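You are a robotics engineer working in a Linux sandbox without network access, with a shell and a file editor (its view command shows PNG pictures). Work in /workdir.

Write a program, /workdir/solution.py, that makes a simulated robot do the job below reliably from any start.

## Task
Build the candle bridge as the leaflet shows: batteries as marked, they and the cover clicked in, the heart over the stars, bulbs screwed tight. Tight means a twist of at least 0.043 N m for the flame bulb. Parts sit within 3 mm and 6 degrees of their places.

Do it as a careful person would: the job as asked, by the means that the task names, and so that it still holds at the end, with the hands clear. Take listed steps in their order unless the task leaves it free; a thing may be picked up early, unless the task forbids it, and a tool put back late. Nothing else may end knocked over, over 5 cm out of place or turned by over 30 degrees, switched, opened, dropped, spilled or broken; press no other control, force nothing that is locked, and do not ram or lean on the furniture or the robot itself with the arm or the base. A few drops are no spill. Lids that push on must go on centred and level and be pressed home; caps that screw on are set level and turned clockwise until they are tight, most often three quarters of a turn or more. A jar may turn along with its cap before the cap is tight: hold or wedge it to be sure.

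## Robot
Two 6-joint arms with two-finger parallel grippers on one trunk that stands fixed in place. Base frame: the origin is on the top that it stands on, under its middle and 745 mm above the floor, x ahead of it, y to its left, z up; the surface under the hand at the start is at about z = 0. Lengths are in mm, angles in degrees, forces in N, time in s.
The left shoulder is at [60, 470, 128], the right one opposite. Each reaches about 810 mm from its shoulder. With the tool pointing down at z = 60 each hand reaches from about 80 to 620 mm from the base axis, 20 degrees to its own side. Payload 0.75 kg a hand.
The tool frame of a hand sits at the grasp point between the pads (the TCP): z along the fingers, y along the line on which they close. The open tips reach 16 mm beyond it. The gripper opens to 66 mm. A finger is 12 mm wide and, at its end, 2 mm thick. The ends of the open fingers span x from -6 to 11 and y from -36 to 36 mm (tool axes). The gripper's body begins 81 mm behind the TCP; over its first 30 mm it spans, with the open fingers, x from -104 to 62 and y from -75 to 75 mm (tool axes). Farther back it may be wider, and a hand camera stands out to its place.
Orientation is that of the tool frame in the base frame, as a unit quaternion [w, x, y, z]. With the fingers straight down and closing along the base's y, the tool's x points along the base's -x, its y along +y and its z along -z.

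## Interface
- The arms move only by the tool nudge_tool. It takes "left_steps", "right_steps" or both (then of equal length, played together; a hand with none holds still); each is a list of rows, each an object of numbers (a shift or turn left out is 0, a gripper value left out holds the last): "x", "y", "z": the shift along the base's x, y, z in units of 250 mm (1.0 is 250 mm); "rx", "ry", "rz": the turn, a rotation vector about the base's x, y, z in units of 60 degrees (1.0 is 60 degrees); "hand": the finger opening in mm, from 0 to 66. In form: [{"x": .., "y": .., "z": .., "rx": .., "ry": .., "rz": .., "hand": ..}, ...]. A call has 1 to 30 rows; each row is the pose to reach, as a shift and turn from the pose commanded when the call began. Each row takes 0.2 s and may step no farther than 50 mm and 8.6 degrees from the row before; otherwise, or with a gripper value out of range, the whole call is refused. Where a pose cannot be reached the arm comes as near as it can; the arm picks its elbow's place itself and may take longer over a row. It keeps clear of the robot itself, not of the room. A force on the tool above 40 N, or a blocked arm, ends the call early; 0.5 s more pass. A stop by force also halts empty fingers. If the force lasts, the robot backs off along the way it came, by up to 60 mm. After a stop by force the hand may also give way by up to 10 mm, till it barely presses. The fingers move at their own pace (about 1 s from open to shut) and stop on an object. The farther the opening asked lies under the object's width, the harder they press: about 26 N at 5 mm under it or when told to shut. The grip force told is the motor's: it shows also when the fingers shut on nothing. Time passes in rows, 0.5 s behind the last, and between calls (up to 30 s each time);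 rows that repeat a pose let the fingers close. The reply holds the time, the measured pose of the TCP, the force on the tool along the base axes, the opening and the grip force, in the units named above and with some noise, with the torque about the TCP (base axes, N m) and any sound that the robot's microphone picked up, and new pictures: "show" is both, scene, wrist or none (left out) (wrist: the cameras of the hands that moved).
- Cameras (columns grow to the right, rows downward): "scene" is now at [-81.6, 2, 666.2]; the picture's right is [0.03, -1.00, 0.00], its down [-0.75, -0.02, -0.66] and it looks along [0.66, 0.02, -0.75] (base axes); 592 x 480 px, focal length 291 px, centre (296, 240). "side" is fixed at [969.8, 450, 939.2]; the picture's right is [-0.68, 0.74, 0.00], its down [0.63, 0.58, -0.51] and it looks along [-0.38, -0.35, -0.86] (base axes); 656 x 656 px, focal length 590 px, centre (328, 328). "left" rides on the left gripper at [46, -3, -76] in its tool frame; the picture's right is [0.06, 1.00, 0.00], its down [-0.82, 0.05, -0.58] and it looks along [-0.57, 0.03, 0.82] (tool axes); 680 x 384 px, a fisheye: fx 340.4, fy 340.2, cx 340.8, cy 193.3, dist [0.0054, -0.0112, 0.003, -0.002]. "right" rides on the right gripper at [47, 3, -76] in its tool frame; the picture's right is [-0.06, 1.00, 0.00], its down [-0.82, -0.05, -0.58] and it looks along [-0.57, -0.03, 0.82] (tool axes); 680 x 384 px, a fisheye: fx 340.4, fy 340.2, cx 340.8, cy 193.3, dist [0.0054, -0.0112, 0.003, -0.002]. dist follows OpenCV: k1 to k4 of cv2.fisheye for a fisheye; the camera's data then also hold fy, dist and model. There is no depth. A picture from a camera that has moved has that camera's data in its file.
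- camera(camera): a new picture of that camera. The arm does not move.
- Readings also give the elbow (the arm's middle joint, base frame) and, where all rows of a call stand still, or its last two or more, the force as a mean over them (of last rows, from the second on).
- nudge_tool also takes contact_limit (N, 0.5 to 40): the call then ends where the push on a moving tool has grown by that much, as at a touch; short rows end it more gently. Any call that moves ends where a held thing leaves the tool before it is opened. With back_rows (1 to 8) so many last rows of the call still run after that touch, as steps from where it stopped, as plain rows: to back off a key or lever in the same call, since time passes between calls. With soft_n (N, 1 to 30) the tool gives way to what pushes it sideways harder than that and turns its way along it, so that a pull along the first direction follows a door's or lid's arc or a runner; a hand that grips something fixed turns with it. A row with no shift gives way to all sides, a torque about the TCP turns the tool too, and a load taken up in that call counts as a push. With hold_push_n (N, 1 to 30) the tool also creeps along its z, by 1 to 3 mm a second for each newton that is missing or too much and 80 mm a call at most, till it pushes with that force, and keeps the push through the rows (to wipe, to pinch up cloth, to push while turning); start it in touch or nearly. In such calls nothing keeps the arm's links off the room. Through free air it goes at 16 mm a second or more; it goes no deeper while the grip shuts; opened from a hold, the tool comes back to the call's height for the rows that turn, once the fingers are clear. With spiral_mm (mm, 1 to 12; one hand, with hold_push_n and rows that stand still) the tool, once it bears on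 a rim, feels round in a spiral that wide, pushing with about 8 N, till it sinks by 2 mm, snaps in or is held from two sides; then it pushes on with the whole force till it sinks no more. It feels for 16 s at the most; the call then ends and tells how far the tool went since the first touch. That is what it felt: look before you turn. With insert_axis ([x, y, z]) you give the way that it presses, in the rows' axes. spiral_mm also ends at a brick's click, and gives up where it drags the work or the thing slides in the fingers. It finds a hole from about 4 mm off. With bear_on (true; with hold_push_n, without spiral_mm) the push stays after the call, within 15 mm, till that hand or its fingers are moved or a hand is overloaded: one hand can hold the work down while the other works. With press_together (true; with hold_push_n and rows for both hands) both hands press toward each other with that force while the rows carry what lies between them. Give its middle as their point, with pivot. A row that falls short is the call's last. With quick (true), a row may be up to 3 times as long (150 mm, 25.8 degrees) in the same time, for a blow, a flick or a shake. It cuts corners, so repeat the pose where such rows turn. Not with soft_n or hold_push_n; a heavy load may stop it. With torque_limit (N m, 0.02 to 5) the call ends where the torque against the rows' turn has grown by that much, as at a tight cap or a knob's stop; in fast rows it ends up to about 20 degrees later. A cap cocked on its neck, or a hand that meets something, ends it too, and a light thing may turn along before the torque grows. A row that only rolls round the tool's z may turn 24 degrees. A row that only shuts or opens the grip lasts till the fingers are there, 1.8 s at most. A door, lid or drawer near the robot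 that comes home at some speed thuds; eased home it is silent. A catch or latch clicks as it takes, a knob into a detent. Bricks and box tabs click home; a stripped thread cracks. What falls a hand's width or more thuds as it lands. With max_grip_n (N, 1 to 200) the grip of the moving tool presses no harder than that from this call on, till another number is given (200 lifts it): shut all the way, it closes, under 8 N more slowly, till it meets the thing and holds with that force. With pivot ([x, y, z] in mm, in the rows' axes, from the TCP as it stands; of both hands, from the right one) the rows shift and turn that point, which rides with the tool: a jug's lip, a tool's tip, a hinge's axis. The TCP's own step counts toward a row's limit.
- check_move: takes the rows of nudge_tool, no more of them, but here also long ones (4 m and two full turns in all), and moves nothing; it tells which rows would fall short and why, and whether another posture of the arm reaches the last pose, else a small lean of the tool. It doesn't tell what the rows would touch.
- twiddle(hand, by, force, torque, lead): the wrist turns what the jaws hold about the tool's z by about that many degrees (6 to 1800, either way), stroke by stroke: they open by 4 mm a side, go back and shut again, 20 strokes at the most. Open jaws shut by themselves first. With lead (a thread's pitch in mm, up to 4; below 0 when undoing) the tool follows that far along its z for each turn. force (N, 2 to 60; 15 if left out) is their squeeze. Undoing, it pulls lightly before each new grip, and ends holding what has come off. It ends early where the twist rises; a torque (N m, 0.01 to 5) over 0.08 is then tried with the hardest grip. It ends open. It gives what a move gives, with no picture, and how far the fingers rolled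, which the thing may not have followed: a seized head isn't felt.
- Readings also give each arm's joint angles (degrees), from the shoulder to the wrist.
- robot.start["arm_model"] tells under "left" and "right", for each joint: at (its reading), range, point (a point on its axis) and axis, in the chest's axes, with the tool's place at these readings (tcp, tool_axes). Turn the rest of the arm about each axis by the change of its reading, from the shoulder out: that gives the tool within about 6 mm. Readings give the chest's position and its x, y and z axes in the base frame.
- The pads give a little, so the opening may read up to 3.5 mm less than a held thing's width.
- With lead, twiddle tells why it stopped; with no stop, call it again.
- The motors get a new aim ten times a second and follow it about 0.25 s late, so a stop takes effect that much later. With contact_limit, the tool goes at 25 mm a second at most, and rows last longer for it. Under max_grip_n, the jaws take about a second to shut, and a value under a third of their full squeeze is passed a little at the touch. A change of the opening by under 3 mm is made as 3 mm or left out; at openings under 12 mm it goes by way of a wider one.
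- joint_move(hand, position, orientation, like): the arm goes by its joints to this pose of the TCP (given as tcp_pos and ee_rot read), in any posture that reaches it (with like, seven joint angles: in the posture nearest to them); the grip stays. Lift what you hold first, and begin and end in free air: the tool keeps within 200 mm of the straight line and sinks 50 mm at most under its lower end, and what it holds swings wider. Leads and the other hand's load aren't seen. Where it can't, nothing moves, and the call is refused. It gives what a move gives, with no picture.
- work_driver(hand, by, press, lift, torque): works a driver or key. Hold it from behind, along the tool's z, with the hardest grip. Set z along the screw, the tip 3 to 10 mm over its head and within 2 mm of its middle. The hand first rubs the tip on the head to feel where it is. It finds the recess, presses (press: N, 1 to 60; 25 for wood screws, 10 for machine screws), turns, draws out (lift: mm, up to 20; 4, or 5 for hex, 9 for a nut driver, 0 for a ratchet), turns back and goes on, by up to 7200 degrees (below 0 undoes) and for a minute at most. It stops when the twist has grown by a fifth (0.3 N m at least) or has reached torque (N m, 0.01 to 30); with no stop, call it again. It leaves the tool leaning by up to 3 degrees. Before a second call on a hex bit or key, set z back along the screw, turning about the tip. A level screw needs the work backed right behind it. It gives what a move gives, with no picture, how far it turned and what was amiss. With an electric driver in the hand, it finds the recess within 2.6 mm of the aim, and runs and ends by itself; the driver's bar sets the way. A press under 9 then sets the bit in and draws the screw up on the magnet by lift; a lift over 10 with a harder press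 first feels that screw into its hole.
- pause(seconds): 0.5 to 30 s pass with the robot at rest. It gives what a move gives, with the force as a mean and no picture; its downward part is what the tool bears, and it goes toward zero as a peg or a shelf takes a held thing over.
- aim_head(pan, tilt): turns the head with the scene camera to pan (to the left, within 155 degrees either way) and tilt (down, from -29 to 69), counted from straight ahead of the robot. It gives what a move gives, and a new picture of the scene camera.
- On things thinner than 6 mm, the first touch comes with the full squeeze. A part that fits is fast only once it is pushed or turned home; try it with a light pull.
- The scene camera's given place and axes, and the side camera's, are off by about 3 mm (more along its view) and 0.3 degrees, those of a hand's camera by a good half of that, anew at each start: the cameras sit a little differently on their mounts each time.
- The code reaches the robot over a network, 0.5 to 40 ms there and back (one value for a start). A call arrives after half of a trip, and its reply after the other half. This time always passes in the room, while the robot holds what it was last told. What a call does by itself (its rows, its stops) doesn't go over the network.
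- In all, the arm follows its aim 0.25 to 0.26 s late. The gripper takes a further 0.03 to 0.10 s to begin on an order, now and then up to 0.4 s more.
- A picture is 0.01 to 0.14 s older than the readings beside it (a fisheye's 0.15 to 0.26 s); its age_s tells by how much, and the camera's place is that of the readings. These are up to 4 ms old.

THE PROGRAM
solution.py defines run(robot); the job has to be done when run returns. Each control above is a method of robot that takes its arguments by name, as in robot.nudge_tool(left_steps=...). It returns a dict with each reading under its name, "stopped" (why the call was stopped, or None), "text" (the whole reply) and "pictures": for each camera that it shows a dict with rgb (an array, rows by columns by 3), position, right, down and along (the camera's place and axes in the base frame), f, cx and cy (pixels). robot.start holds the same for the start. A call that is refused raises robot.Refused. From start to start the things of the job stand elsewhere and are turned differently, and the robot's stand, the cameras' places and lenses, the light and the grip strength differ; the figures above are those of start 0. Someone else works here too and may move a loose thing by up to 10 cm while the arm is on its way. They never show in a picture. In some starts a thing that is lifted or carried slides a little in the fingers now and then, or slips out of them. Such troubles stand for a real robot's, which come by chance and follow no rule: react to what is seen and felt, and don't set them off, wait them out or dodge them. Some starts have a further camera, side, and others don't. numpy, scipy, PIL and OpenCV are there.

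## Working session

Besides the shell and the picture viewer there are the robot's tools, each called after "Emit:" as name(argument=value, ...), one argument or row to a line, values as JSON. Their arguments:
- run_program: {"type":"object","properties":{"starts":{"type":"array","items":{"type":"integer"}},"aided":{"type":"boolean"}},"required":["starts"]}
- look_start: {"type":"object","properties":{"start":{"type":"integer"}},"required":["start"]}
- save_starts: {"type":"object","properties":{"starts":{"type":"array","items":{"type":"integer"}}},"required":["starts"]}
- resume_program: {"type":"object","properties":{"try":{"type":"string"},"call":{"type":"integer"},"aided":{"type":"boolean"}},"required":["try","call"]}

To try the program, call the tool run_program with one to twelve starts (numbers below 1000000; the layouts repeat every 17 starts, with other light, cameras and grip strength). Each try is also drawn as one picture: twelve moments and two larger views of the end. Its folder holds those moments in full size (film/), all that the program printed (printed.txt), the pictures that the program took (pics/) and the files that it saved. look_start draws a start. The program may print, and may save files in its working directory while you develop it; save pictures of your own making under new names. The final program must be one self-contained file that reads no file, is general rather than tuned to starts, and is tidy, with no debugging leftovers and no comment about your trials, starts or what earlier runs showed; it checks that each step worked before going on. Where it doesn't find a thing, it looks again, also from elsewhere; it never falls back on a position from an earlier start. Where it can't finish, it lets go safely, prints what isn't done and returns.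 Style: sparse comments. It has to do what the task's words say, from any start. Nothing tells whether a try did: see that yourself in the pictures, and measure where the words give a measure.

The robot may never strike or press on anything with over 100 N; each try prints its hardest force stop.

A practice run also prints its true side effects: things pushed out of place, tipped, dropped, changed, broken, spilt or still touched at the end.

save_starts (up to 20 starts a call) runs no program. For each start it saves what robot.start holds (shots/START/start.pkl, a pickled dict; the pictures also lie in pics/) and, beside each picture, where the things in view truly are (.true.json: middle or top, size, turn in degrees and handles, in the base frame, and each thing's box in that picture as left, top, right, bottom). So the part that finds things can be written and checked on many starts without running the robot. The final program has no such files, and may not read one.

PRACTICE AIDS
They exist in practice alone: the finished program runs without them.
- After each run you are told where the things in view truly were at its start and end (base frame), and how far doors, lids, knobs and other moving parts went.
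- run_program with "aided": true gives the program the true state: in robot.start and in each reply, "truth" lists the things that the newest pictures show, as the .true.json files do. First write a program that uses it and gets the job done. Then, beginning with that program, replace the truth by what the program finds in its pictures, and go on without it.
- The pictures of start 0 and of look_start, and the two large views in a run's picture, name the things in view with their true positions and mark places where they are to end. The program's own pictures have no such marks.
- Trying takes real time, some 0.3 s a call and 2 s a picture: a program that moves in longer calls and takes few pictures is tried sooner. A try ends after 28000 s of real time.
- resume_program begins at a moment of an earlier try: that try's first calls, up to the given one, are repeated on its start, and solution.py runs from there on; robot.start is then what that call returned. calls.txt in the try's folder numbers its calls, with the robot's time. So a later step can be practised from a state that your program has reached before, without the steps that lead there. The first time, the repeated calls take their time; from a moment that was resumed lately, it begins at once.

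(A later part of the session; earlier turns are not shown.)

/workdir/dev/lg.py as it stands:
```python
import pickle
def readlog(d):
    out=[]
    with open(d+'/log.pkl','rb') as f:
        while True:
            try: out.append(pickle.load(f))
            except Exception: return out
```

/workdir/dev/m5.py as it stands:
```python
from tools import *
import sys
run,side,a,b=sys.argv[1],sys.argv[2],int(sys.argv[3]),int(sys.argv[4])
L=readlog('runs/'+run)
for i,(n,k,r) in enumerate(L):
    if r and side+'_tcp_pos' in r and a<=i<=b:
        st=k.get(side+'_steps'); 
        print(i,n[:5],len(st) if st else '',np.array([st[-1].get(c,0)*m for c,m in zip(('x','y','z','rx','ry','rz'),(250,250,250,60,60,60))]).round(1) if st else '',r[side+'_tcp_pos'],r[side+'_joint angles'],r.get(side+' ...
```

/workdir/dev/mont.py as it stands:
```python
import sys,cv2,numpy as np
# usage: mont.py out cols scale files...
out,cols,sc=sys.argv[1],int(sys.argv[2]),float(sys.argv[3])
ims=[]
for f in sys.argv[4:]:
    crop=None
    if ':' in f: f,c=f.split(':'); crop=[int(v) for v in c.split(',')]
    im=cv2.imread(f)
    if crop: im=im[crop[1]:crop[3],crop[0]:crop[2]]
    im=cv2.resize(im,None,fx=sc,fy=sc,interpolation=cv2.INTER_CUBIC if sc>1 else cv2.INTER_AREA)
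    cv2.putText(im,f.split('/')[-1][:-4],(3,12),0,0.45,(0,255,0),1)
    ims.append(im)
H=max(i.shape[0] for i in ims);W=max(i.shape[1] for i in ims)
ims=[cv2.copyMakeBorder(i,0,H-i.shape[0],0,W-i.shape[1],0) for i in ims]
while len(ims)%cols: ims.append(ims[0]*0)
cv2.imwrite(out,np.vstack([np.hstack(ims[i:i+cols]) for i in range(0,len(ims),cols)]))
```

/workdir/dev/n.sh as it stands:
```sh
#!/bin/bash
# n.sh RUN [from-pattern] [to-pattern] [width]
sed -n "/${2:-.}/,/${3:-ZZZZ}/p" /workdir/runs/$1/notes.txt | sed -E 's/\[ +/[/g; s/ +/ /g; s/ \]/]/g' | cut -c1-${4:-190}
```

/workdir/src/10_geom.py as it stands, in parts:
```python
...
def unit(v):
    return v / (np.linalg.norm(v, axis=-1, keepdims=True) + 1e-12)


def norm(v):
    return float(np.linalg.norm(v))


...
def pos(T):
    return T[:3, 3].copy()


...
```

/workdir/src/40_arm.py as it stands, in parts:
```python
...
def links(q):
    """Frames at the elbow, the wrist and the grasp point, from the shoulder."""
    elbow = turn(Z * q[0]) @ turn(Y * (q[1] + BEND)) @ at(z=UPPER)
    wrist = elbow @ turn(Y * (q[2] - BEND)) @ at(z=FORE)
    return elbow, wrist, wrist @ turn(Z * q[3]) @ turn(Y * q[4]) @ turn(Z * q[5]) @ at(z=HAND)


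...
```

```bash
cd /workdir && dev/n.sh 024_start10 "STEP sleeve 5"; grep CHECKP runs/024_start10/notes.txt
```

```text
STEP sleeve 5
369 choose overlook<locate (0, 0, 0)
370 travel<overlook<locate miss [-0.2 0.6 2.3] l [353.2 387.8 158.3] F [9.2 -2.9 2.] tq -0.02 open 43.3 
371 fingers 66.0 l [353.2 387.9 158.3] F [1. -0.5 0.6] tq -0.00 open 65.9 
372 fit 84 fit<sight<locate 99/102 sc 0.36 moved [0.5 2.1 -0. 0. -0. 0.] cam [0.4 0.1 1. -0.2 0.1 0.]
372 choose dress<drive (-70, 0)
372 choose dress<drive 0
373 travel<grasp<dress miss [0.9 -0.2 2.4] l [354.8 389.1 98.4] F [1.2 -0.8 4.4] tq 0.05 open 65.9 
374 fit 85 fit<sight<need 101/105 sc 0.42 moved [0.1 -0.4 -0. 0. -0. -0.] cam [0.1 0.1 0.8 -0.1 0.1 0.]
375 fingers 38 l [353.9 390.3 97.4] F [-0.5 -0.3 2.2] tq 0.02 open 38.2 
376 settle True [-0.5 0.6 -0. 0.1 0.1 -0.1] l [353.6 389.5 95.9] F [-5.2 1.8 0.7] tq 0.05 open 38.2 
377 glide<go<grasp miss [0.1 0.2 2.5] l [354.2 389.1 67.4] F [1.7 0.3 4.3] tq 0.02 open 38.2 
378 settle True [-0.2 0.1 -0. 0. -0.1 -0.1] l [353.9 389. 60.9] F [1.2 -0.3 4.8] tq 0.01 open 38.2 
379 fingers 0 l [353.7 389.4 59.1] F [0.5 0.1 3.5] tq -0.00 open 20.7 
380 glide<go<dress miss [0.2 0. 1.3] l [353.9 389.4 90.4] F [0.7 0.1 -6.9] tq 0.02 open 20.7 held [352.1 389.4 35.2] 
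381 fit 86 inspect<dress<drive 67/90 sc 0.34 moved [-0.1 -0.1 -0.7 -0.1 -0.3 -0.]
381 choose dress<drive -70
382 travel<dress<drive miss [-0.3 0.1 1.2] l [318.3 162.7 259.1] F [-7.2 8.8 -7.1] tq 0.04 open 20.7 held [317.5 165.2 203.1] 
383 fit 87 inspect<dress<drive 65/89 sc 0.37 moved [-0. -0.1 -0.1 -0.1 0. 0.]
383 fit 88 fit<sight<need 201/264 sc 0.51 moved [-0.2 0. 0. 0. 0. -0.3] cam [-0.2 0. -0.5 -0. -0.2 0.1]
384 glide<go<dress miss [-0.3 -0.3 1.3] l [322.1 153.1 216.3] F [1.4 -1. 4.4] tq -0.03 open 20.7 held [321.3 155.3 160.3] 
385 fit 89 inspect<dress<drive 68/89 sc 0.42 moved [0. 0. -0. 0. 0. 0.]
385 fit 90 fit<sight<need 169/223 sc 0.46 moved [-0.3 0. 0. 0. 0. 0.1] cam [-0.1 0.2 -0.4 -0.1 -0.1 -0.]
385 fit 91 fit<find_post<dress 63/71 sc 0.33 moved [-0.1 0. 0. 0. 0. 0.]
386 glide<go<dress miss [0.1 0. 0.5] l [315.1 172.2 209.6] F [8.2 -10.1 3.7] tq 0.02 open 20.7 held [314.3 174.4 153.5] 
386 settle True [0.1 0. 1.5 -0.2 -0.1 -0.2] l [315.1 172.2 209.6] F [8.2 -10.1 3.7] tq 0.02 open 20.7 held [314.3 174.4 153.5] 
387 glide<dress<drive miss [-0.3 -0. -0.6] l [314.8 172.2 195.5] F [-0.7 1.1 0.8] tq -0.03 open 20.7 held [313.9 174.5 139.5] 
387 choose dress<drive 62
388 glide<dress<drive miss [0.1 -0.1 2.1] l [315.1 172.1 143.2] F [0.6 -1.2 4.7] tq -0.04 open 20.7 held [314.2 174.1 87.1] 
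390 fingers 28.8 l [315.2 172.3 143.4] F [0.7 -0.5 -2.6] tq -0.03 open 28.7 
392 glide<withdraw<dress miss [0.4 -0. 1.2] l [315.6 172.3 168.6] F [0.7 -0.4 -5.9] tq -0.02 open 28.7 
393 glide<withdraw<dress miss [0.1 0.3 1.] l [315.7 172.6 193.6] F [0.9 -0.6 -5.8] tq -0.00 open 28.7 
CHECKPOINT sleeve 5 call 393 t 640.6 cpu 41
STEP sleeve 1
393 choose overlook<locate (0, 0, 0)
394 travel<overlook<locate miss [0.2 0. 1.6] l [417.4 392.4 157.6] F [11.5 -2.9 1.6] tq -0.04 open 28.7 
395 fingers 66.0 l [417.4 392.4 157.7] F [-0.5 0.2 -0.2] tq -0.02 open 65.7 
396 fit 92 fit<sight<locate 100/102 sc 0.31 moved [0.9 1.6 -0. 0. -0. -0.] cam [0.2 0.2 0.9 -0.2 0.1 0.]
396 choose dress<drive (-78, 26)
396 choose dress<drive 0
397 travel<grasp<dress miss [-0.3 -0.3 2.] l [394.8 393.7 93.8] F [1.3 0.3 4.5] tq 0.02 open 65.7 
398 fit 93 fit<sight<need 84/108 sc 0.20 moved [0.2 -0.6 -0. 0. -0. 0.] cam [0.1 0.1 0.8 -0. -0. 0.]
399 fingers 38 l [393.5 393.6 93.1] F [-0.8 0.6 2.1] tq 0.04 open 37.9 
400 settle True [0.3 -0.5 -0.4 -0.1 0.2 -0.1] l [395.6 392.8 91.3] F [-5.8 1.1 -1.1] tq -0.06 open 37.9 
401 glide<go<grasp miss [-0.4 0.2 1.2] l [408.5 393.6 65.] F [0.6 -0.8 4.7] tq 0.05 open 37.9 
405 settle True [0.1 -0.6 0.8 -0. -0. -0.1] l [410.7 392.8 61.] F [3.1 -0.8 -4.3] tq -0.05 open 37.9 
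406 fingers 0 l [411.3 394. 61.6] F [2.9 -0.8 -1.1] tq 0.10 open 20.7 
407 glide<go<dress miss [-0.3 0.2 1.] l [411. 394.1 92.5] F [0.8 -0.2 -7.2] tq -0.03 open 20.7 held [415.5 394.2 34.9] 
408 fit 94 inspect<dress<drive 62/91 sc 0.20 moved [0.5 0.2 0.7 0.2 0. 0.]
408 choose dress<drive -78
409 travel<dress<drive miss [-0.5 0.3 0.2] l [306.8 -57. 256.1] F [-8.8 16.9 -8.8] tq 0.00 open 20.7 held [307.7 -61.8 199.1] 
410 fit 95 inspect<dress<drive 62/92 sc 0.40 moved [-0.1 0.1 0.6 -1.6 -0.3 -0.]
410 fit 96 fit<sight<need 4/4 sc 0.06 moved [0.6 -1.2 0. 0. 0. 0.1] cam [-0.1 0.2 -0.1 0. 0. 0.]
410 TROUBLE need<dress<drive<<module> the plinth is not where it was
412 fingers 51.8 r [306.2 -508.5 301.6] F [-1.1 0.5 -1.2] tq -0.03 open 51.8 
413 choose dress<drive -70
414 travel<dress<drive miss [-0.2 0.9 0.4] l [306.9 -59.2 256.2] F [-4.4 10.2 -4.2] tq -0.02 open 20.7 held [308.1 -62.1 199.7] 
415 fit 97 inspect<dress<drive 59/92 sc 0.39 moved [-0.1 0. 0. -0. -0. -0.]
415 fit 98 fit<sight<need 7/7 sc 0.09 moved [0.8 -1.3 0. 0. 0. 0.2] cam [-0.2 0.2 -0.1 0. 0. 0.]
415 TROUBLE need<dress<drive<<module> the plinth is not where it was
417 choose dress<drive -70
418 travel<dress<drive miss [-0.5 0.4 1.5] l [306.6 -59.7 257.3] F [-6.5 13.2 -6.] tq 0.01 open 20.7 held [307.8 -62.8 200.8] 
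419 fit 99 inspect<dress<drive 59/93 sc 0.41 moved [-0.1 0.1 0.2 -0.2 0.1 -0.]
419 fit 100 fit<sight<need 0/0 sc 0.18 moved [0.6 -0.8 0. 0. 0. 0.1] cam [-0.1 0.1 -0.1 0. 0. 0.]
419 TROUBLE need<dress<drive<<module> the plinth is not where it was
421 choose dress<drive -78
422 travel<dress<drive miss [0.2 -0.4 1.9] l [308. -60.7 257.5] F [-2.5 4.4 -0.4] tq 0.02 open 20.7 held [308.8 -63.7 201.2] 
423 fit 101 inspect<dress<drive 59/92 sc 0.38 moved [-0. -0. -0.1 0. 0.1 -0.]
423 fit 102 fit<sight<need 0/0 sc 0.68 moved [0.2 -1. 0. 0. 0. 0.1] cam [-0. 0.2 -0.1 0. 0. 0.]
423 TROUBLE need<dress<drive<<module> the plinth is not where it was
GAVE UP sleeve 1
CHECKPOINT survey call 9 t 11.5 cpu 2
CHECKPOINT making room call 9 t 11.5 cpu 2
CHECKPOINT plinth call 31 t 52.6 cpu 5
CHECKPOINT battery 1 call 60 t 95.5 cpu 7
CHECKPOINT battery 2 call 90 t 139.0 cpu 9
CHECKPOINT battery 3 call 121 t 184.4 cpu 11
CHECKPOINT cover call 173 t 270.2 cpu 16
CHECKPOINT arch call 201 t 328.3 cpu 19
CHECKPOINT ring 5 call 235 t 385.2 cpu 22
CHECKPOINT ring 1 call 273 t 443.7 cpu 26
CHECKPOINT ring 4 call 303 t 493.3 cpu 30
CHECKPOINT ring 2 call 339 t 548.1 cpu 33
CHECKPOINT ring 3 call 369 t 598.5 cpu 37
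CHECKPOINT sleeve 5 call 393 t 640.6 cpu 41
```

View /workdir/runs/024_start10/film.png

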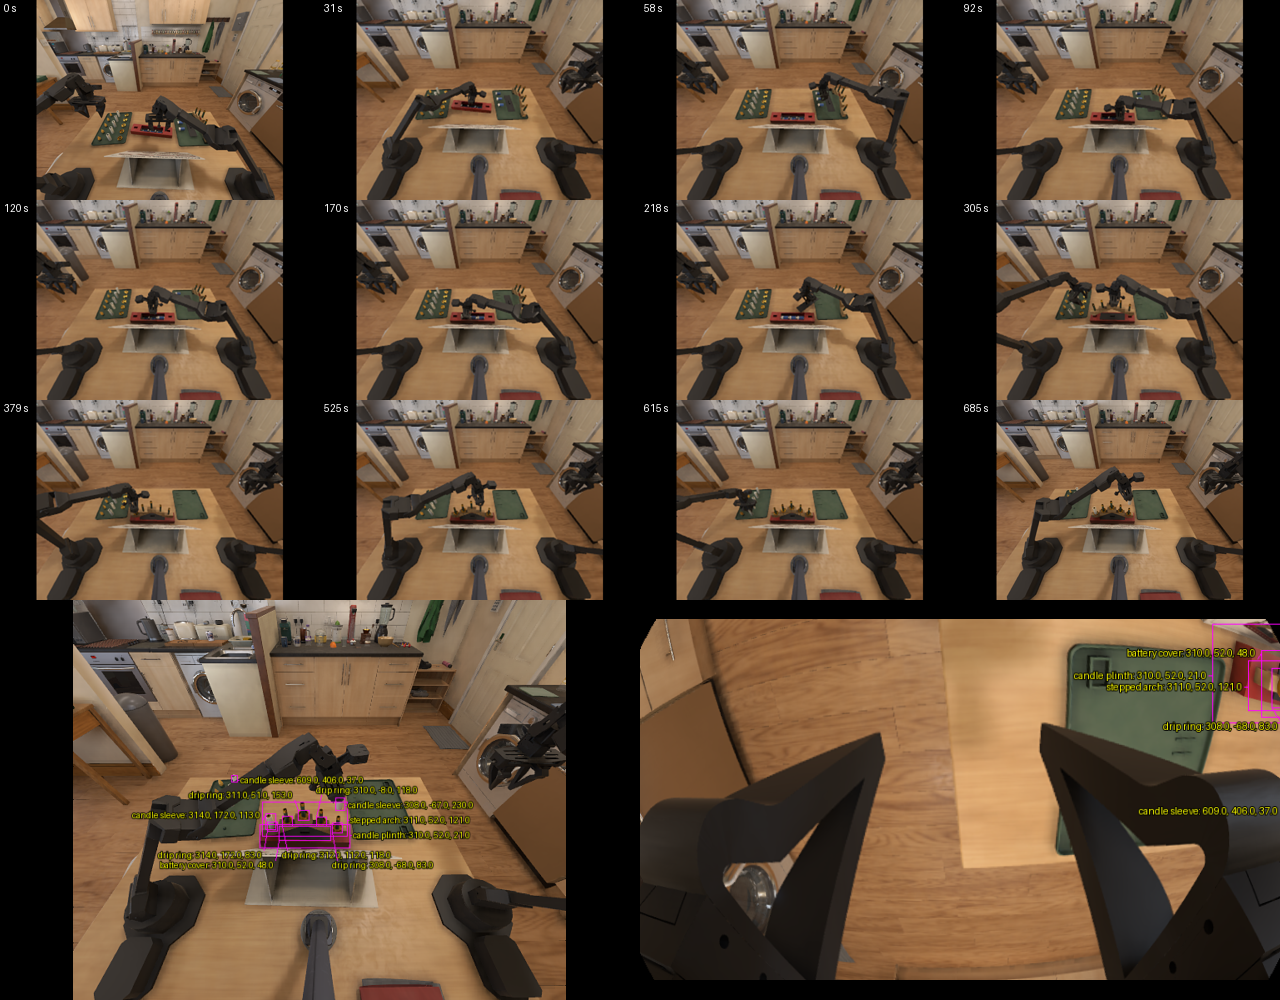

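```bash
cd /workdir && R=runs/024_start10; python3 dev/mont.py tmp/a.png 2 0.5 $R/fit088.jpg $R/fit091.jpg $R/fit096.jpg $R/fit098.jpg; dev/n.sh 024_start3 "STEP plinth" "STEP battery 1"
```

```text
STEP plinth
9 choose overlook<locate (np.float64(-88.01068171114738), 12, 0)
10 travel<overlook<locate miss [0.5 -1.8 2.] l [484.9 82.5 129.6] F [-8.2 6.9 0.] tq 0.00 open 66.0 
11 fit 7 fit<sight<locate 233/235 sc 0.26 moved [-3.3 0.2 -0. -0. -0. 0.7] cam [0.3 4.6 0.7 -1. 2.4 0.4]
11 choose carry_plinth<drive 16
12 travel<grasp<carry_plinth miss [-1.2 0.6 -1.9] l [513.2 78.1 67.6] F [-9.4 6.9 1.2] tq 0.03 open 66.0 
13 fit 8 fit<sight<need 198/203 sc 0.31 moved [-0.1 0. -0. -0. 0. 0.] cam [0.1 0. 0.1 0.1 -0.1 -0.]
14 fingers 26 l [514.5 77.5 67.5] F [1.7 -1.5 3.1] tq -0.01 open 26.0 
14 settle True [0.3 -0.1 -2. 0.2 0.1 0.2] l [514.5 77.5 67.5] F [1.7 -1.5 3.1] tq -0.01 open 26.0 
15 glide<go<grasp miss [-0.8 0.6 1.1] l [513.8 69.7 40.8] F [3.2 -1.8 4.1] tq 0.03 open 26.0 
17 settle True [-0.4 -0.1 -0.5 -0. 0.1 -0.1] l [514.3 67.8 35.3] F [-2.3 1.2 -1.4] tq 0.00 open 26.0 
18 fingers 0 l [513.8 69. 35.2] F [-9.9 7.9 -0.6] tq 0.02 open 9.7 
19 glide<go<carry_plinth miss [1.3 -0.4 0.5] l [515.1 68.6 51.7] F [-2.7 1.9 -10.8] tq -0.08 open 9.7 held [481.8 68.8 16.7] 
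20 fit 9 inspect<carry_plinth<drive 92/107 sc 0.39 moved [0.1 0.1 -0.1 -0.1 -0.4 0.1]
21 STOPPED stopped in row 4 (left hand): the force on the tool passed its limit at 40 N (the readings are from after the stop); the commanded pose is now the measured one [-17.9, 15.2, -5.0]
22 glide<go<carry_plinth miss [158.7 14.2 -15.9] l [506.9 70.7 35.] F [0.6 -1.6 -6.1] tq 0.00 open 9.7 held [473.2 72. 0.6] stopped in row 4 (left hand): the force on the tool passed its lim
22 TROUBLE go<carry_plinth<drive<<module> the left arm was stopped on its way
24 glide<withdraw<recover miss [1.7 -0.6 -2.4] l [508.6 70. 56.6] F [-0.7 -0.3 -11.2] tq -0.07 open 9.7 held [475. 71.6 22.1] 
26 fit 10 inspect<carry_plinth<drive 90/106 sc 0.38 moved [0.2 -0.5 -0.1 -1.4 -0.3 -0.]
27 STOPPED stopped in row 5 (left hand): the force on the tool passed its limit at 40 N (the readings are from after the stop); the commanded pose is now the measured one [-18.8, 15.0, -6.0]
28 glide<go<carry_plinth miss [151.4 16. -14.9] l [499.7 72.2 35.8] F [2.4 -2.5 -4.8] tq -0.01 open 9.7 held [465.6 74.6 1.9] stopped in row 5 (left hand): the force on the tool passed its l
28 TROUBLE go<carry_plinth<drive<<module> the left arm was stopped on its way
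30 glide<withdraw<recover miss [0.6 0. -4.6] l [500.3 72.2 55.2] F [4.6 -4.1 -12.1] tq -0.07 open 9.7 held [466.3 74.9 21.3] 
32 fit 11 inspect<carry_plinth<drive 88/104 sc 0.38 moved [-0. -0.4 0.3 -1.1 0. 0.]
33 STOPPED stopped in row 5 (left hand): the force on the tool passed its limit at 40 N (the readings are from after the stop); the commanded pose is now the measured one [-18.8, 14.6, -4.9]
34 glide<go<carry_plinth miss [144.4 17.5 -12.] l [492.7 73.5 38.3] F [4.1 -4.4 -4.8] tq -0.00 open 9.7 held [458.1 76.4 5.4] stopped in row 5 (left hand): the force on the tool passed its l
34 TROUBLE go<carry_plinth<drive<<module> the left arm was stopped on its way
36 glide<withdraw<recover miss [1.1 0.6 -3.2] l [493.7 74. 59.2] F [9.1 -8. -9.7] tq -0.06 open 9.7 held [459.3 77.2 26.1] 
37 glide<withdraw<recover miss [0.7 0.2 1.2] l [494.4 74.3 84.4] F [-3.1 2.5 -11.] tq -0.06 open 9.7 held [460.2 77.6 51.2] 
39 fit 12 inspect<carry_plinth<drive 89/105 sc 0.40 moved [0. -0.7 0.1 -1.6 -0.1 0.1]
40 glide<go<carry_plinth miss [0.2 1.8 -2.] l [348.5 57.4 48.1] F [11.5 -14.8 -7.7] tq -0.02 open 9.7 held [315.4 60.7 13.8] 
41 fit 13 inspect<carry_plinth<drive 93/105 sc 0.41 moved [-0. -0.1 -0.1 -0.1 0.1 -0.1]
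42 glide<carry_plinth<drive miss [0.3 -0.5 3.7] l [348.5 55.1 38.] F [1.5 -1.1 0.2] tq -0.08 open 9.7 held [315.8 58.1 3.2] 
44 fingers 26 l [349. 55.2 38.9] F [-2. 2.5 -4.5] tq 0.02 open 25.7 
45 glide<go<carry_plinth miss [1. 1. -0.1] l [350. 64.2 77.9] F [0. -0.7 -6.7] tq 0.02 open 25.7 
45 choose overlook<locate (-90, 0, 0)
46 travel<overlook<locate miss [-0.1 -0.5 2.1] l [315. 55.8 131.1] F [-7.1 12.2 -3.5] tq -0.06 open 25.7 
47 fingers 66.0 l [315.1 55.6 130.8] F [-1.2 2.6 0.9] tq -0.01 open 65.8 
48 fit 14 fit<sight<locate 232/232 sc 0.25 moved [0.6 0.6 0. -0. -0. -0.2] cam [-0. 0.1 -0.3 0.1 0.1 -0.]
49 travel<park<carry_plinth miss [-1.2 -0.4 2.5] l [308.8 507.2 302.5] F [8.3 0.7 5.2] tq 0.00 open 65.8 
CHECKPOINT plinth call 49 t 68.8 cpu 7
STEP battery 1
```

View /workdir/tmp/a.png

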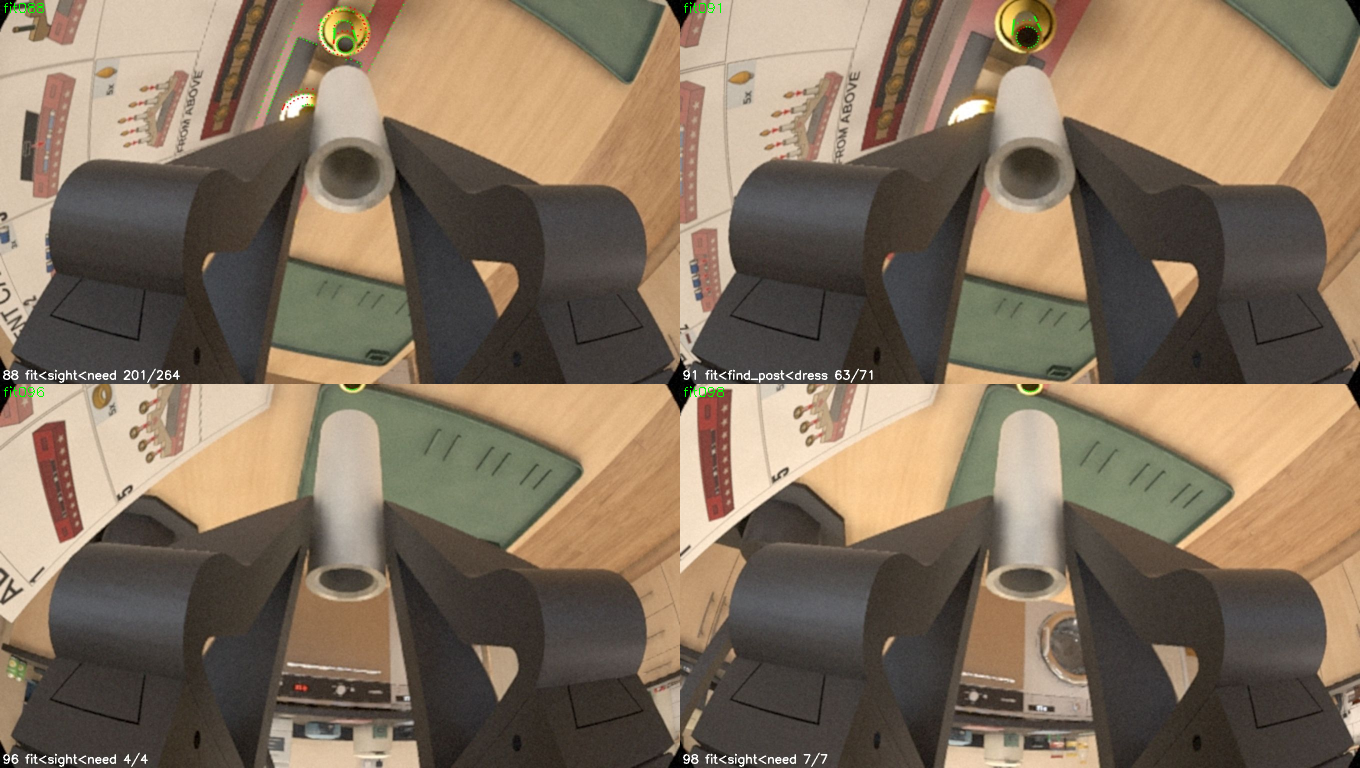

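```bash
cd /workdir && cat > dev/fr.py <<'E'
from tools import *
import sys
for run in sys.argv[1:]:
    L=readlog('runs/'+run)
    for side in ('left','right'):
        base=np.array([60,470 if side=='left' else -470,128.]); mirror=np.array([-1,1,1,-1,1,-1]) if side=='left' else np.ones(6)
        rows=[]
        for i,(n,k,r) in enumerate(L):
            if r and n=='nudge_tool' and side+'_steps' in k:
                q=np.delete(r[side+'_joint angles'],2)*mirror; e,w,t=links(q); d=norm(pos(w)); u=unit(pos(w)); F=np.array(r[side+'_wrist_force'])
                h=norm(np.cross(pos(e),u)); rows.append((i,d,F@u,F@u*h/1000))
        a=np.array(rows); 
        print(run,side,'n',len(a),'F*h pct',np.percentile(a[:,3],[0,2,10,90,98,100]).round(2),'max stretch %.0f'%a[:,1].max(), 'maxF',a[abs(a[:,2]).argmax()].round(1))
E
python3 dev/fr.py 024_start3 024_start10 2>&1 | tail; cd dev; python3 fr.py 2>/dev/null; cd ..; python3 dev/m5.py 024_start3 left 17 42 | cut -c1-200
```

```text
024_start3 left n 180 F*h pct [-2.36 -2.24 -1.95  1.94  2.48  2.72] max stretch 600 maxF [454.  593.3  26.7   1.6]
024_start3 right n 173 F*h pct [-2.   -1.84 -1.56  1.81  2.26  2.37] max stretch 590 maxF [227.  589.5  26.4   1.8]
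024_start10 left n 187 F*h pct [-2.13 -2.05 -1.42  1.88  2.42  2.89] max stretch 593 maxF [252.  589.3  27.4   1.9]
024_start10 right n 144 F*h pct [-2.29 -2.05 -1.41  1.86  2.51  2.63] max stretch 597 maxF [145.  586.5  28.    2.1]
17 nudge 3 [-0.4  1.5  8.9  0.1 -0.2  0.3] [515.3, 64.1, 33.6] [38.5, 51.8, 0.0, 46.1, 10.6, 71.0, -52.5] [-2.28, 1.21, -1.39] 26.0 None
18 nudge 3 [ 0.  0.  0. -0.  0.  0.] [514.8, 65.2, 33.5] [38.4, 51.8, 0.0, 46.0, 10.6, 71.4, -52.5] [-9.91, 7.94, -0.55] 9.7 None
19 nudge 6 [ 3.  -1.3 36.4 -1.2 -1.6  0. ] [516.2, 64.8, 50.0] [38.4, 51.6, 0.0, 43.0, 10.2, 74.4, -52.3] [-2.7, 1.89, -10.84] 9.7 None
21 nudge 23 [-169.9  -13.   -13.3   -0.2    1.1   -4.8] [507.2, 67.2, 33.0] [38.9, 51.3, 0.0, 46.7, 9.9, 72.8, -52.5] [-17.9, 15.2, -5.0] 9.9 stopped in row 4 (left hand): the force on the tool passed
22 joint   [508.0, 67.0, 33.2] [38.9, 51.5, 0.0, 46.2, 9.9, 73.0, -52.6] [0.6, -1.6, -6.1] 9.7 None
23 joint   [508.0, 66.9, 33.3] [38.9, 51.5, 0.0, 46.2, 9.9, 73.0, -52.6] [1.4, -1.1, -5.4] 9.7 None
24 nudge 7 [ 0.7 -0.  35.4 -0.6 -0.9  0.2] [509.8, 66.3, 54.9] [38.9, 51.4, 0.0, 42.4, 9.6, 76.8, -52.1] [-0.66, -0.29, -11.21] 9.7 None
25 joint   [510.0, 66.2, 55.4] [38.9, 51.3, 0.0, 42.4, 9.6, 76.9, -52.1] [-1.3, 0.3, -12.1] 9.7 None
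27 nudge 23 [-162.1  -14.9  -20.8   -0.2    0.6   -3.9] [500.0, 68.1, 34.3] [39.4, 51.3, 0.0, 46.2, 9.3, 75.0, -52.4] [-18.8, 15.0, -6.0] 9.7 stopped in row 5 (left hand): the force on the tool passed
28 joint   [500.9, 68.6, 34.0] [39.4, 51.4, 0.0, 46.0, 9.1, 75.1, -52.5] [2.4, -2.5, -4.8] 9.7 None
29 joint   [500.9, 68.6, 34.0] [39.4, 51.4, 0.0, 46.0, 9.1, 75.1, -52.5] [2.9, -2.2, -4.7] 9.7 None
30 nudge 7 [ 0.7  0.1 35.2 -0.6 -0.9  0.3] [501.7, 68.5, 53.4] [39.4, 51.1, 0.0, 42.9, 8.7, 78.6, -51.9] [4.58, -4.07, -12.06] 9.7 None
31 joint   [501.8, 68.5, 53.9] [39.4, 51.1, 0.0, 42.8, 8.7, 78.6, -51.9] [6.9, -5.3, -11.4] 9.7 None
33 nudge 22 [-154.9  -16.9  -21.2   -0.9   -0.4   -3. ] [493.7, 70.0, 36.5] [39.8, 51.0, 0.0, 46.3, 8.6, 76.8, -51.9] [-18.8, 14.6, -4.9] 9.7 stopped in row 5 (left hand): the force on the tool passed
34 joint   [494.0, 69.9, 36.5] [39.8, 51.1, 0.0, 46.1, 8.6, 76.9, -52.0] [4.1, -4.4, -4.8] 9.7 None
35 joint   [494.0, 69.9, 36.6] [39.8, 51.1, 0.0, 46.1, 8.6, 76.9, -52.0] [-3.4, 2.1, -6.2] 9.7 None
36 nudge 7 [ 0.6  0.1 35.1 -0.6 -0.9  0.3] [495.2, 70.4, 57.4] [39.8, 50.4, 0.0, 43.2, 8.3, 80.2, -51.7] [9.1, -7.98, -9.68] 9.7 None
37 nudge 7 [ 0.1  1.4 20.9  0.1 -0.3 -0.1] [496.1, 70.5, 82.7] [39.8, 50.3, 0.0, 38.7, 8.0, 84.7, -51.0] [-3.09, 2.47, -11.01] 9.7 None
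38 joint   [496.2, 70.4, 83.1] [39.8, 50.2, 0.0, 38.7, 8.0, 84.7, -51.0] [-3.7, 3.2, -11.1] 9.7 None
40 nudge 21 [-147.8  -20.1  -44.1   -0.7   -1.    -2.5] [349.3, 54.1, 47.1] [53.0, 29.0, 0.0, 84.2, 6.6, 57.4, -43.1] [11.52, -14.83, -7.74] 9.7 None
42 nudge 6 [ -1.5   0.5 -28.4   1.1   0.9  -0.2] [349.2, 51.6, 37.0] [53.2, 29.7, 0.0, 85.2, 6.5, 55.1, -43.1] [1.46, -1.08, 0.17] 9.7 None
```

```bash
cd /workdir && dev/n.sh 024_start10 "STEP battery 3" "STEP ring 5" | grep -v "settle\|fingers" | sed -E 's/ F \[[^]]*\] tq [-0-9.]+//' | cut -c1-150
```

```text
STEP battery 3
90 choose overlook<locate (np.float64(92.13423296285188), 24, 0)
91 travel<overlook<locate miss [0.8 -1.1 -1.] r [584.8 -211.5 109.5] open 28.6 
93 fit 24 fit<sight<locate 65/66 sc 0.24 moved [4.5 0.4 0. 0. 0. -0.2] cam [-0.3 0.2 -0.8 -0.1 0.1 0.]
93 choose fit_cell<drive 22
94 travel<grasp<fit_cell miss [-0. 1.4 0.1] r [587.9 -190.3 60.8] open 65.7 
95 fit 25 fit<sight<need 64/66 sc 0.38 moved [0. 0.1 0. 0. 0. 0.] cam [0. 0. -0.3 -0. 0. -0.]
98 glide<go<grasp miss [-0.7 -0.9 -0.9] r [586.8 -180.9 31.] open 41.6 
105 glide<go<fit_cell miss [-0.3 -0.7 -3.4] r [587.3 -178.7 60.6] open 24.6 held [587.2 -177.4 48.7] 
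106 travel<fit_cell<drive miss [-0.2 -0.5 -3.] r [310. 96.1 106.7] open 24.6 held [310. 97.4 94.7] 
107 fit 26 inspect<fit_cell<drive 35/41 sc 0.31 moved [-0.1 0.1 0.1 0.3 0. 0.2]
107 fit 27 fit<sight<need 61/61 sc 0.24 moved [-0.3 0.8 -0. -0. 0. 0.] cam [0.1 -0.2 1.2 -0. -0.1 0.]
108 glide<go<fit_cell miss [0.4 -0.6 0.3] r [310.5 113.5 68.9] open 24.6 held [310.5 114.8 57.1] 
109 fit 28 inspect<fit_cell<drive 32/42 sc 0.36 moved [0.1 0.2 -0.1 -0.1 -0. -0.2]
109 fit 29 fit<sight<need 74/76 sc 0.40 moved [-0. 0.4 0. -0. -0. -0.] cam [0.1 -0.2 -0.3 0.1 0. 0.]
115 glide<fit_cell<drive miss [1.2 -1. 3.2] r [311.4 113.2 42.1] open 24.6 held [311.4 114.9 30.1] 
116 bear 4 r [310.7 113. 40.6] open 24.6 held [310.7 114.6 28.7] 
117 bear 8 r [310.6 113.1 36.] open 24.6 held [310.6 114.7 24.1] 
118 HEARD snap
118 bear 12 r [310.5 113.1 33.9] open 24.6 held [310.5 114.6 22.] snap
121 glide<go<fit_cell miss [0.2 -0.8 -3.4] r [310.5 96. 72.6] open 28.6 
CHECKPOINT battery 3 call 121 t 184.4 cpu 11
STEP cover
121 choose overlook<locate (np.float64(-177.86576703714812), 0, 40)
123 travel<overlook<locate miss [-0.4 -0.2 -0.6] r [468.1 -265.8 150.9] open 28.6 
125 fit 30 fit<sight<locate 116/137 sc 0.55 moved [3.2 0.4 -0. -0. -0. -0.] cam [0.1 0. 0.6 -0. 0.1 0.]
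125 choose fit_cover<drive 6
125 choose fit_cover<drive -12
126 travel<grasp<fit_cover miss [-1. 0.2 -1.2] r [475.2 -256. 58.4] open 65.7 
127 fit 31 fit<sight<need 125/144 sc 0.47 moved [-1. 0. -0. -0. 0. 0.1] cam [-0. 0.1 1.1 -0. -0.2 -0.]
129 glide<go<grasp miss [0.6 0.4 0.8] r [473.4 -261.4 35.] open 29.5 
137 glide<go<fit_cover miss [0.6 0. 0.6] r [477.4 -253. 71.2] open 11.1 held [477.5 -257.9 47.4] 
138 fit 32 inspect<fit_cover<drive 30/62 sc 0.49 moved [-0.8 0.1 0.8 -0.4 2. -1.4]
138 fit 33 inspect<fit_cover<drive 37/67 sc 0.54 moved [-0.1 1. 3. 1.6 2.8 -1.8]
140 travel<fit_cover<drive miss [-0.1 -0.5 -0.8] r [309.1 55.2 84.3] open 10.9 held [308.9 54.3 63.1] 
141 travel<observe<align miss [1.6 0.3 1.4] l [436.2 161.4 165.4] open 65.7 
142 fit 34 fit<watch<align 185/234 sc 0.53 moved [0.5 0.2 -0. -0. 0. -0.1] cam [-1.4 -0.6 1.3 -0.1 -0.1 0.]
142 fit 35 fit<watch<align 115/142 sc 0.40 moved [2.6 0.8 2.8 -2.2 0.9 1.]
143 travel<observe<align miss [0.5 0.1 1.3] l [347.1 242.4 180.4] open 65.7 
144 fit 36 fit<watch<align 99/109 sc 0.44 moved [0.5 0.3 -0. -0. 0. -0.1] cam [-0.1 -1.3 1.7 0.1 0.2 0.1]
144 fit 37 fit<watch<align 92/128 sc 0.49 moved [-1.3 1.8 0.6 0.3 -0.1 -0.7]
145 glide<go<align miss [-0.2 0.1 -3.] r [307.9 55.5 70.9] open 10.9 held [308.7 54.9 50.9] 
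156 fit 38 fit<watch<align 95/100 sc 0.42 moved [0.5 0. -0. -0. 0. -0.2] cam [-0. -0.8 1.7 -0. 0.1 0.1]
156 fit 39 fit<watch<align 100/129 sc 0.36 moved [-0.3 2.7 1.9 0. 0.1 -0.2]
157 glide<go<align miss [-0.2 -0.5 -1.] r [308.3 54.6 72.8] open 10.9 held [308.8 54.3 52.9] 
165 glide<fit_cover<drive miss [1. 0.3 0.8] r [309.5 55.4 65.6] open 10.9 held [310.1 55.3 45.7] 
166 bear 2 r [309.4 55.5 65.4] open 10.9 held [310. 55.3 45.5] 
167 bear 4 r [309.5 55.6 64.5] open 10.9 held [310.1 55.3 44.6] 
168 bear 8 r [309.6 55.5 63.9] open 10.9 held [310.2 55.3 44.] 
169 bear 12 r [309.6 55.3 63.7] open 10.9 held [310.2 55.1 43.8] 
170 HEARD snap
170 bear 16 r [309.8 55.7 62.8] open 10.9 held [310.3 55.6 42.9] snap
173 glide<go<fit_cover miss [-0. 0.4 -0.2] r [310.2 52.2 107.5] open 30.0 
CHECKPOINT cover call 173 t 270.2 cpu 16
STEP arch
173 choose overlook<locate (np.float64(-177.86576703714812), 0, 0)
175 travel<overlook<locate miss [0.3 0.3 -0.6] r [471.6 -341.7 283.2] open 30.0 
177 fit 40 fit<sight<locate 270/294 sc 0.34 moved [3.9 1.1 -0. -0. -0. -0.2] cam [0.1 -0.3 -0.1 0.2 0.3 0.]
177 choose fit_arch<drive 16
178 travel<grasp<fit_arch miss [-0.7 -0.8 1.3] r [491.8 -341.1 171.1] open 65.9 
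179 fit 41 fit<sight<need 104/113 sc 0.49 moved [0.4 0.3 0. -0. 0. 0.2] cam [-0.1 -0.3 -0.6 0.2 -0.1 0.]
182 glide<go<grasp miss [1. 0.3 0.9] r [482.6 -340.1 131.3] open 44.0 
187 glide<go<fit_arch miss [-0.3 0. -2.1] r [480.3 -340.4 157.] open 23.8 held [478. -340.6 52.4] 
190 travel<fit_arch<drive miss [-0.6 -0.5 3.1] r [308.3 51.9 180.1] open 23.8 held [308.3 54. 75.5] 
191 travel<observe<align miss [0. 0.6 1.8] l [358.5 253.1 185.9] open 65.7 
192 fit 42 fit<watch<align 192/248 sc 0.36 moved [0.4 -0.1 -0. -0. 0. -0.1] cam [1. -0.8 2.5 -0.2 0.2 -0.1]
192 fit 43 fit<watch<align 341/422 sc 0.48 moved [-0.2 0.7 0.7 0. 0. 0.1]
193 glide<go<align miss [-0. 0. -4.3] r [309.2 52.1 165.9] open 23.8 held [309. 54. 61.7] 
195 glide<fit_arch<drive miss [0.1 -0. 0.5] r [309.3 52.1 155.6] open 23.8 held [309.2 54.3 51.5] 
196 glide<fit_arch<drive miss [0.4 0.1 1.6] r [309.6 52.2 148.2] open 23.8 held [309.4 54.6 44.] 
197 bear 4 r [309.3 51.9 147.3] open 23.8 held [309.2 54.7 43.1] 
200 glide<go<fit_arch miss [0.6 0.3 -1.5] r [309.1 24.8 241.9] open 43.8 
201 travel<park<fit_arch miss [-1.7 -0.4 1.2] r [308.3 -508. 301.2] open 43.8 
CHECKPOINT arch call 201 t 328.3 cpu 19
STEP ring 5
```

```bash
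cd /workdir && dev/n.sh 024_start3 "STEP ring 5" "STEP ring 4" | sed -E 's/ tq [-0-9.]+//' | cut -c1-170; grep -c "settle False" runs/024_*/notes.txt; grep "settle False" runs/024_*/notes.txt | cut -c1-150
```

```text
STEP ring 5
251 choose overlook<locate (0, 0, 0)
252 travel<overlook<locate miss [1.1 1.7 -1.2] l [357.3 318.6 101.8] F [5.9 -3.7 -0.3] open 65.8 
253 fit 50 fit<sight<locate 88/100 sc 0.20 moved [-0.6 4.5 0. -0. -0. -0.] cam [-0.4 -0.2 -0.8 -0. -0. -0.]
253 choose dress<drive (-70, 0)
253 choose dress<drive 0
254 travel<grasp<dress miss [0.2 0.9 2.3] l [355.8 322.3 59.9] F [1.1 -1.3 4.7] open 65.8 
255 fit 51 fit<sight<need 95/102 sc 0.31 moved [-0.2 0.1 0. -0. 0. -0.] cam [0.1 -0.1 -0.1 0. -0. 0.]
256 fingers 48 l [356. 322.6 58.8] F [1.4 -0.7 4.3] open 47.7 
258 settle True [-0.2 0.5 0.3 0. 0.2 -0.1] l [355.2 321.9 57.8] F [-1.9 0.3 -6.2] open 47.7 
259 glide<go<grasp miss [1.5 -0.1 1.9] l [356.9 321.3 28.4] F [1.7 -1.1 4.7] open 47.7 
265 settle False [0.5 -0.2 0.8 0.1 -0.3 0.2] l [355.9 321.2 23.3] F [-0.6 1.1 0.6] open 47.7 
266 fingers 0 l [355.2 320.9 23.3] F [-3.6 1.8 0.4] open 35.2 
267 glide<go<dress miss [0.2 -0.1 2.6] l [355.3 320.7 55.9] F [0. -0.3 -7.6] open 35.2 held [353.1 320.7 36.6] 
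268 fit 52 inspect<dress<drive 61/97 sc 0.42 moved [-1. 0. 0.5 0.4 -0.2 0.]
268 choose dress<drive -70
269 travel<dress<drive miss [-1.4 0.1 2.2] l [322.9 168.3 223.] F [-7.1 8.9 -6.2] open 35.2 held [321.6 171.3 204.2] 
270 fit 53 inspect<dress<drive 66/95 sc 0.45 moved [0.1 -0.3 -0.4 -0.4 -0.2 0.]
270 fit 54 fit<sight<need 257/295 sc 0.36 moved [0.7 -0. 0. 0. -0. 0.2] cam [0.2 0.3 -0.1 -0.2 0.2 -0.3]
271 glide<go<dress miss [0.8 0.8 2.8] l [329.8 155.8 189.] F [1.5 -1.4 4.6] open 35.2 held [328.8 158.7 169.8] 
272 fit 55 inspect<dress<drive 67/97 sc 0.46 moved [0. 0.1 0.1 0. -0.1 -0.]
272 fit 56 fit<sight<need 211/259 sc 0.45 moved [-0. -0.1 -0. 0. -0. 0.] cam [0.1 0.2 -0.1 -0.1 0. -0.]
272 fit 57 fit<find_post<dress 48/70 sc 0.44 moved [-0. -0.1 0. -0. 0.1 0.]
273 glide<go<dress miss [0. 1.6 1.1] l [320.8 179. 173.2] F [8.2 -9.9 2.8] open 35.2 held [319.6 182. 154.2] 
275 settle True [0.1 -0.1 1.1 -0.2 0. -0.1] l [320.9 177.3 172.1] F [-6.5 8.4 -4.5] open 35.2 held [319.7 180.2 153.1] 
276 glide<dress<drive miss [-0.4 0.1 1.1] l [320.4 177.5 160.1] F [1.3 -1.4 4.8] open 35.2 held [319.3 180.4 141.1] 
276 choose dress<drive 50
277 glide<dress<drive miss [0.2 -0.1 0.7] l [321. 177.3 116.7] F [1.1 -1.3 4.9] open 35.2 held [319.8 180.3 97.7] 
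279 fingers 43 l [321. 177.5 116.9] F [0.6 -0.3 -2.5] open 43.1 
281 glide<withdraw<dress miss [0.1 0.1 1.5] l [321.1 177.6 142.4] F [0.4 -0.9 -6.4] open 43.1 
282 glide<withdraw<dress miss [0. 0.1 2.3] l [321.2 177.7 168.7] F [2.8 -3.7 -3.5] open 43.1 
283 glide<withdraw<dress miss [-0.2 -0.1 0.1] l [320.9 177.6 192.8] F [0.3 -0.8 -6.5] open 43.1 
CHECKPOINT ring 5 call 283 t 427.7 cpu 25
STEP ring 1
283 choose overlook<locate (0, 0, 0)
284 travel<overlook<locate miss [0.5 1.9 2.4] l [420.7 319.9 105.4] F [1.3 -0.7 4.9] open 43.1 
285 fingers 66.0 l [420.9 320.5 104.6] F [1.1 -0.2 4.6] open 66.0 
286 fit 58 fit<sight<locate 87/100 sc 0.26 moved [-0.8 4.4 0. -0. -0. -0.] cam [0.1 -0.4 -0.3 -0. -0. 0.]
286 choose dress<drive (-78, 20)
286 choose dress<drive 0
287 travel<grasp<dress miss [-0.5 0.4 1.4] l [400.9 322.8 56.6] F [1.7 -0.6 4.8] open 66.0 
288 fit 59 fit<sight<need 89/107 sc 0.25 moved [-0.3 0.2 0. -0. -0. -0.] cam [0.2 0. -0.4 0.2 0.1 -0.1]
289 fingers 48 l [400.9 323. 55.2] F [1. -0.3 3.8] open 48.4 
289 settle True [-0.2 0.5 -0.1 0. -0.4 0.] l [400.9 323. 55.2] F [1. -0.3 3.8] open 48.4 
290 glide<go<grasp miss [1.9 1.1 1.5] l [413.6 323.7 27.7] F [-7.4 3. 2.2] open 48.4 
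296 settle False [1.1 -1.5 1.3 -0.2 -0.4 -0.1] l [414.2 321. 23.7] F [3.3 -1.2 -2.4] open 48.4 
297 fingers 0 l [413.4 321.1 23.7] F [1.4 0.1 -1.4] open 35.2 
298 glide<go<dress miss [-1. -0.6 1.9] l [412.4 320.6 55.7] F [0.1 0.3 -7.6] open 35.2 held [415.6 320.4 36.] 
299 fit 60 inspect<dress<drive 73/93 sc 0.35 moved [-0.9 0. 0.2 -0.1 0.2 -0.]
299 choose dress<drive -78
300 travel<dress<drive miss [0.8 0.8 0.4] l [312.2 -55.8 219.7] F [-9.1 18.9 -9.3] open 35.2 held [312.6 -58.1 200.3] 
301 fit 61 inspect<dress<drive 74/94 sc 0.38 moved [-0.1 0.2 0.1 0.1 -0.1 0.]
301 fit 62 fit<sight<need 67/67 sc 0.26 moved [-1. 0.2 0. -0. -0. 0.] cam [0.6 0. -0.8 -0.1 -0.1 -0.1]
302 glide<go<dress miss [-0.6 1.8 -5.] l [313.4 -70.9 181.1] F [-8. 17.9 -4.9] open 35.2 held [313.6 -72.8 161.8] 
303 fit 63 inspect<dress<drive 74/93 sc 0.38 moved [0. -0. -0. 0. -0. 0.]
303 fit 64 fit<sight<need 70/73 sc 0.39 moved [-0.2 0.3 0. -0. 0. -0.1] cam [0.1 -0.2 -0.8 0. -0. -0.]
303 fit 65 fit<find_post<dress 54/56 sc 0.37 moved [0. 0. 0.1 -0. -0. 0.]
304 glide<go<dress miss [-0.2 -0.4 -2.5] l [310. -57.1 169.7] F [10. -21.1 4.4] open 35.2 held [310.4 -59.1 150.4] 
305 settle True [-0.1 0.1 -0.8 -0.2 0.1 -0.] l [310.1 -56.6 170.5] F [9.6 -20. 4.] open 35.2 held [310.5 -58.8 151.2] 
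306 glide<dress<drive miss [0.1 0.5 -1.] l [310.3 -56.1 158.3] F [3.4 -5.8 1.8] open 35.2 held [310.8 -58.3 139.] 
306 choose dress<drive 22
307 glide<dress<drive miss [-0.5 0.9 -2.2] l [309.7 -55.7 142.1] F [2.1 -4. 3.3] open 35.2 held [310.1 -57.9 122.8] 
309 fingers 43 l [310.1 -55.3 142.] F [2.4 -5.2 0.2] open 43.1 
311 glide<withdraw<dress miss [-0.1 0.8 -0.1] l [310. -54.4 165.9] F [-3.6 6.3 -5.5] open 43.1 
312 glide<withdraw<dress miss [-0.9 0.7 0.4] l [309.1 -53.8 190.3] F [-8.4 17.3 -6.7] open 43.1 
CHECKPOINT ring 1 call 312 t 475.7 cpu 29
STEP ring 4
runs/024_start10/notes.txt:7
runs/024_start3/notes.txt:7
runs/024_start10/notes.txt:73 settle False [ 1.5  0.6  0.8  0.2 -0.3 -0.1] r [ 517.  -178.2   29. ] F [-1.6 -1.3 -1.5] tq 0.03 open 41.6   
runs/024_start10/notes.txt:135 settle False [ 0.9  0.4  2.2  0.1 -0.1  0.1] r [ 473.3 -262.2   32.5] F [ 1.7  1.2 12.1] tq -0.02 open 29.3   
runs/024_start10/notes.txt:155 settle False [-0.3  0.8  1.7  0.3 -0.1  0.1] r [307.9  56.2  75.6] F [ 6.1 12.8  1.9] tq 0.01 open 10.9 held [308.7  55
runs/024_start10/notes.txt:226 settle False [-0.3 -0.   0.9 -0.  -0.1 -0. ] l [313.7 173.6 169.2] F [ 1.3 -2.1 -1.1] tq 0.05 open 35.3 held [313.  175
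runs/024_start10/notes.txt:248 settle False [ 1.1  0.7  0.5 -0.1 -0.1  0. ] l [418.2 319.9  22.8] F [ 0.5 -0.8 -2.8] tq -0.02 open 47.6   
runs/024_start10/notes.txt:266 settle False [-0.1 -0.1  1.6 -0.1 -0.1 -0.1] l [308.8 -64.  172.3] F [ 1.8 -4.3  0.6] tq 0.00 open 35.1 held [308.9 -65
runs/024_start10/notes.txt:331 settle False [-0.5  0.2  1.3 -0.1  0.1 -0. ] l [310.3  -4.8 206.5] F [ 0.7 -1.5 -0.4] tq 0.04 open 35.3 held [310.3  -5
runs/024_start3/notes.txt:129 settle False [-0.7  0.1  0.6  0.1  0.1  0.2] r [ 583.7 -177.3   28.6] F [-3.1 -0.9 -3.6] tq -0.00 open 41.6   
runs/024_start3/notes.txt:145 settle False [ 1.1  0.9  2.2  0.2 -0.2  0. ] r [318.3 120.4  66.4] F [ 0.4  0.1 -0.1] tq 0.01 open 24.4 held [318.4 122.
runs/024_start3/notes.txt:169 settle False [-0.4  0.4  1.  -0.1 -0.1  0.1] r [ 472.4 -259.4   31.4] F [-3.9 -1.9  8.4] tq 0.03 open 29.7   
runs/024_start3/notes.txt:191 settle False [-0.9 -1.4 -2.7 -0.4  0.2  0.1] r [312.9  58.8  75. ] F [4.2 7.8 0.7] tq 0.01 open 11.0 held [314.1  59.1  
runs/024_start3/notes.txt:244 settle False [ 0.4  0.  -0.9 -0.  -0.1  0. ] r [316.7  57.5 168.7] F [ 3.9  5.8 -0.2] tq 0.01 open 23.8 held [315.7  60.
runs/024_start3/notes.txt:265 settle False [ 0.5 -0.2  0.8  0.1 -0.3  0.2] l [355.9 321.2  23.3] F [-0.6  1.1  0.6] tq 0.09 open 47.7   
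runs/024_start3/notes.txt:296 settle False [ 1.1 -1.5  1.3 -0.2 -0.4 -0.1] l [414.2 321.   23.7] F [ 3.3 -1.2 -2.4] tq -0.06 open 48.4   
```

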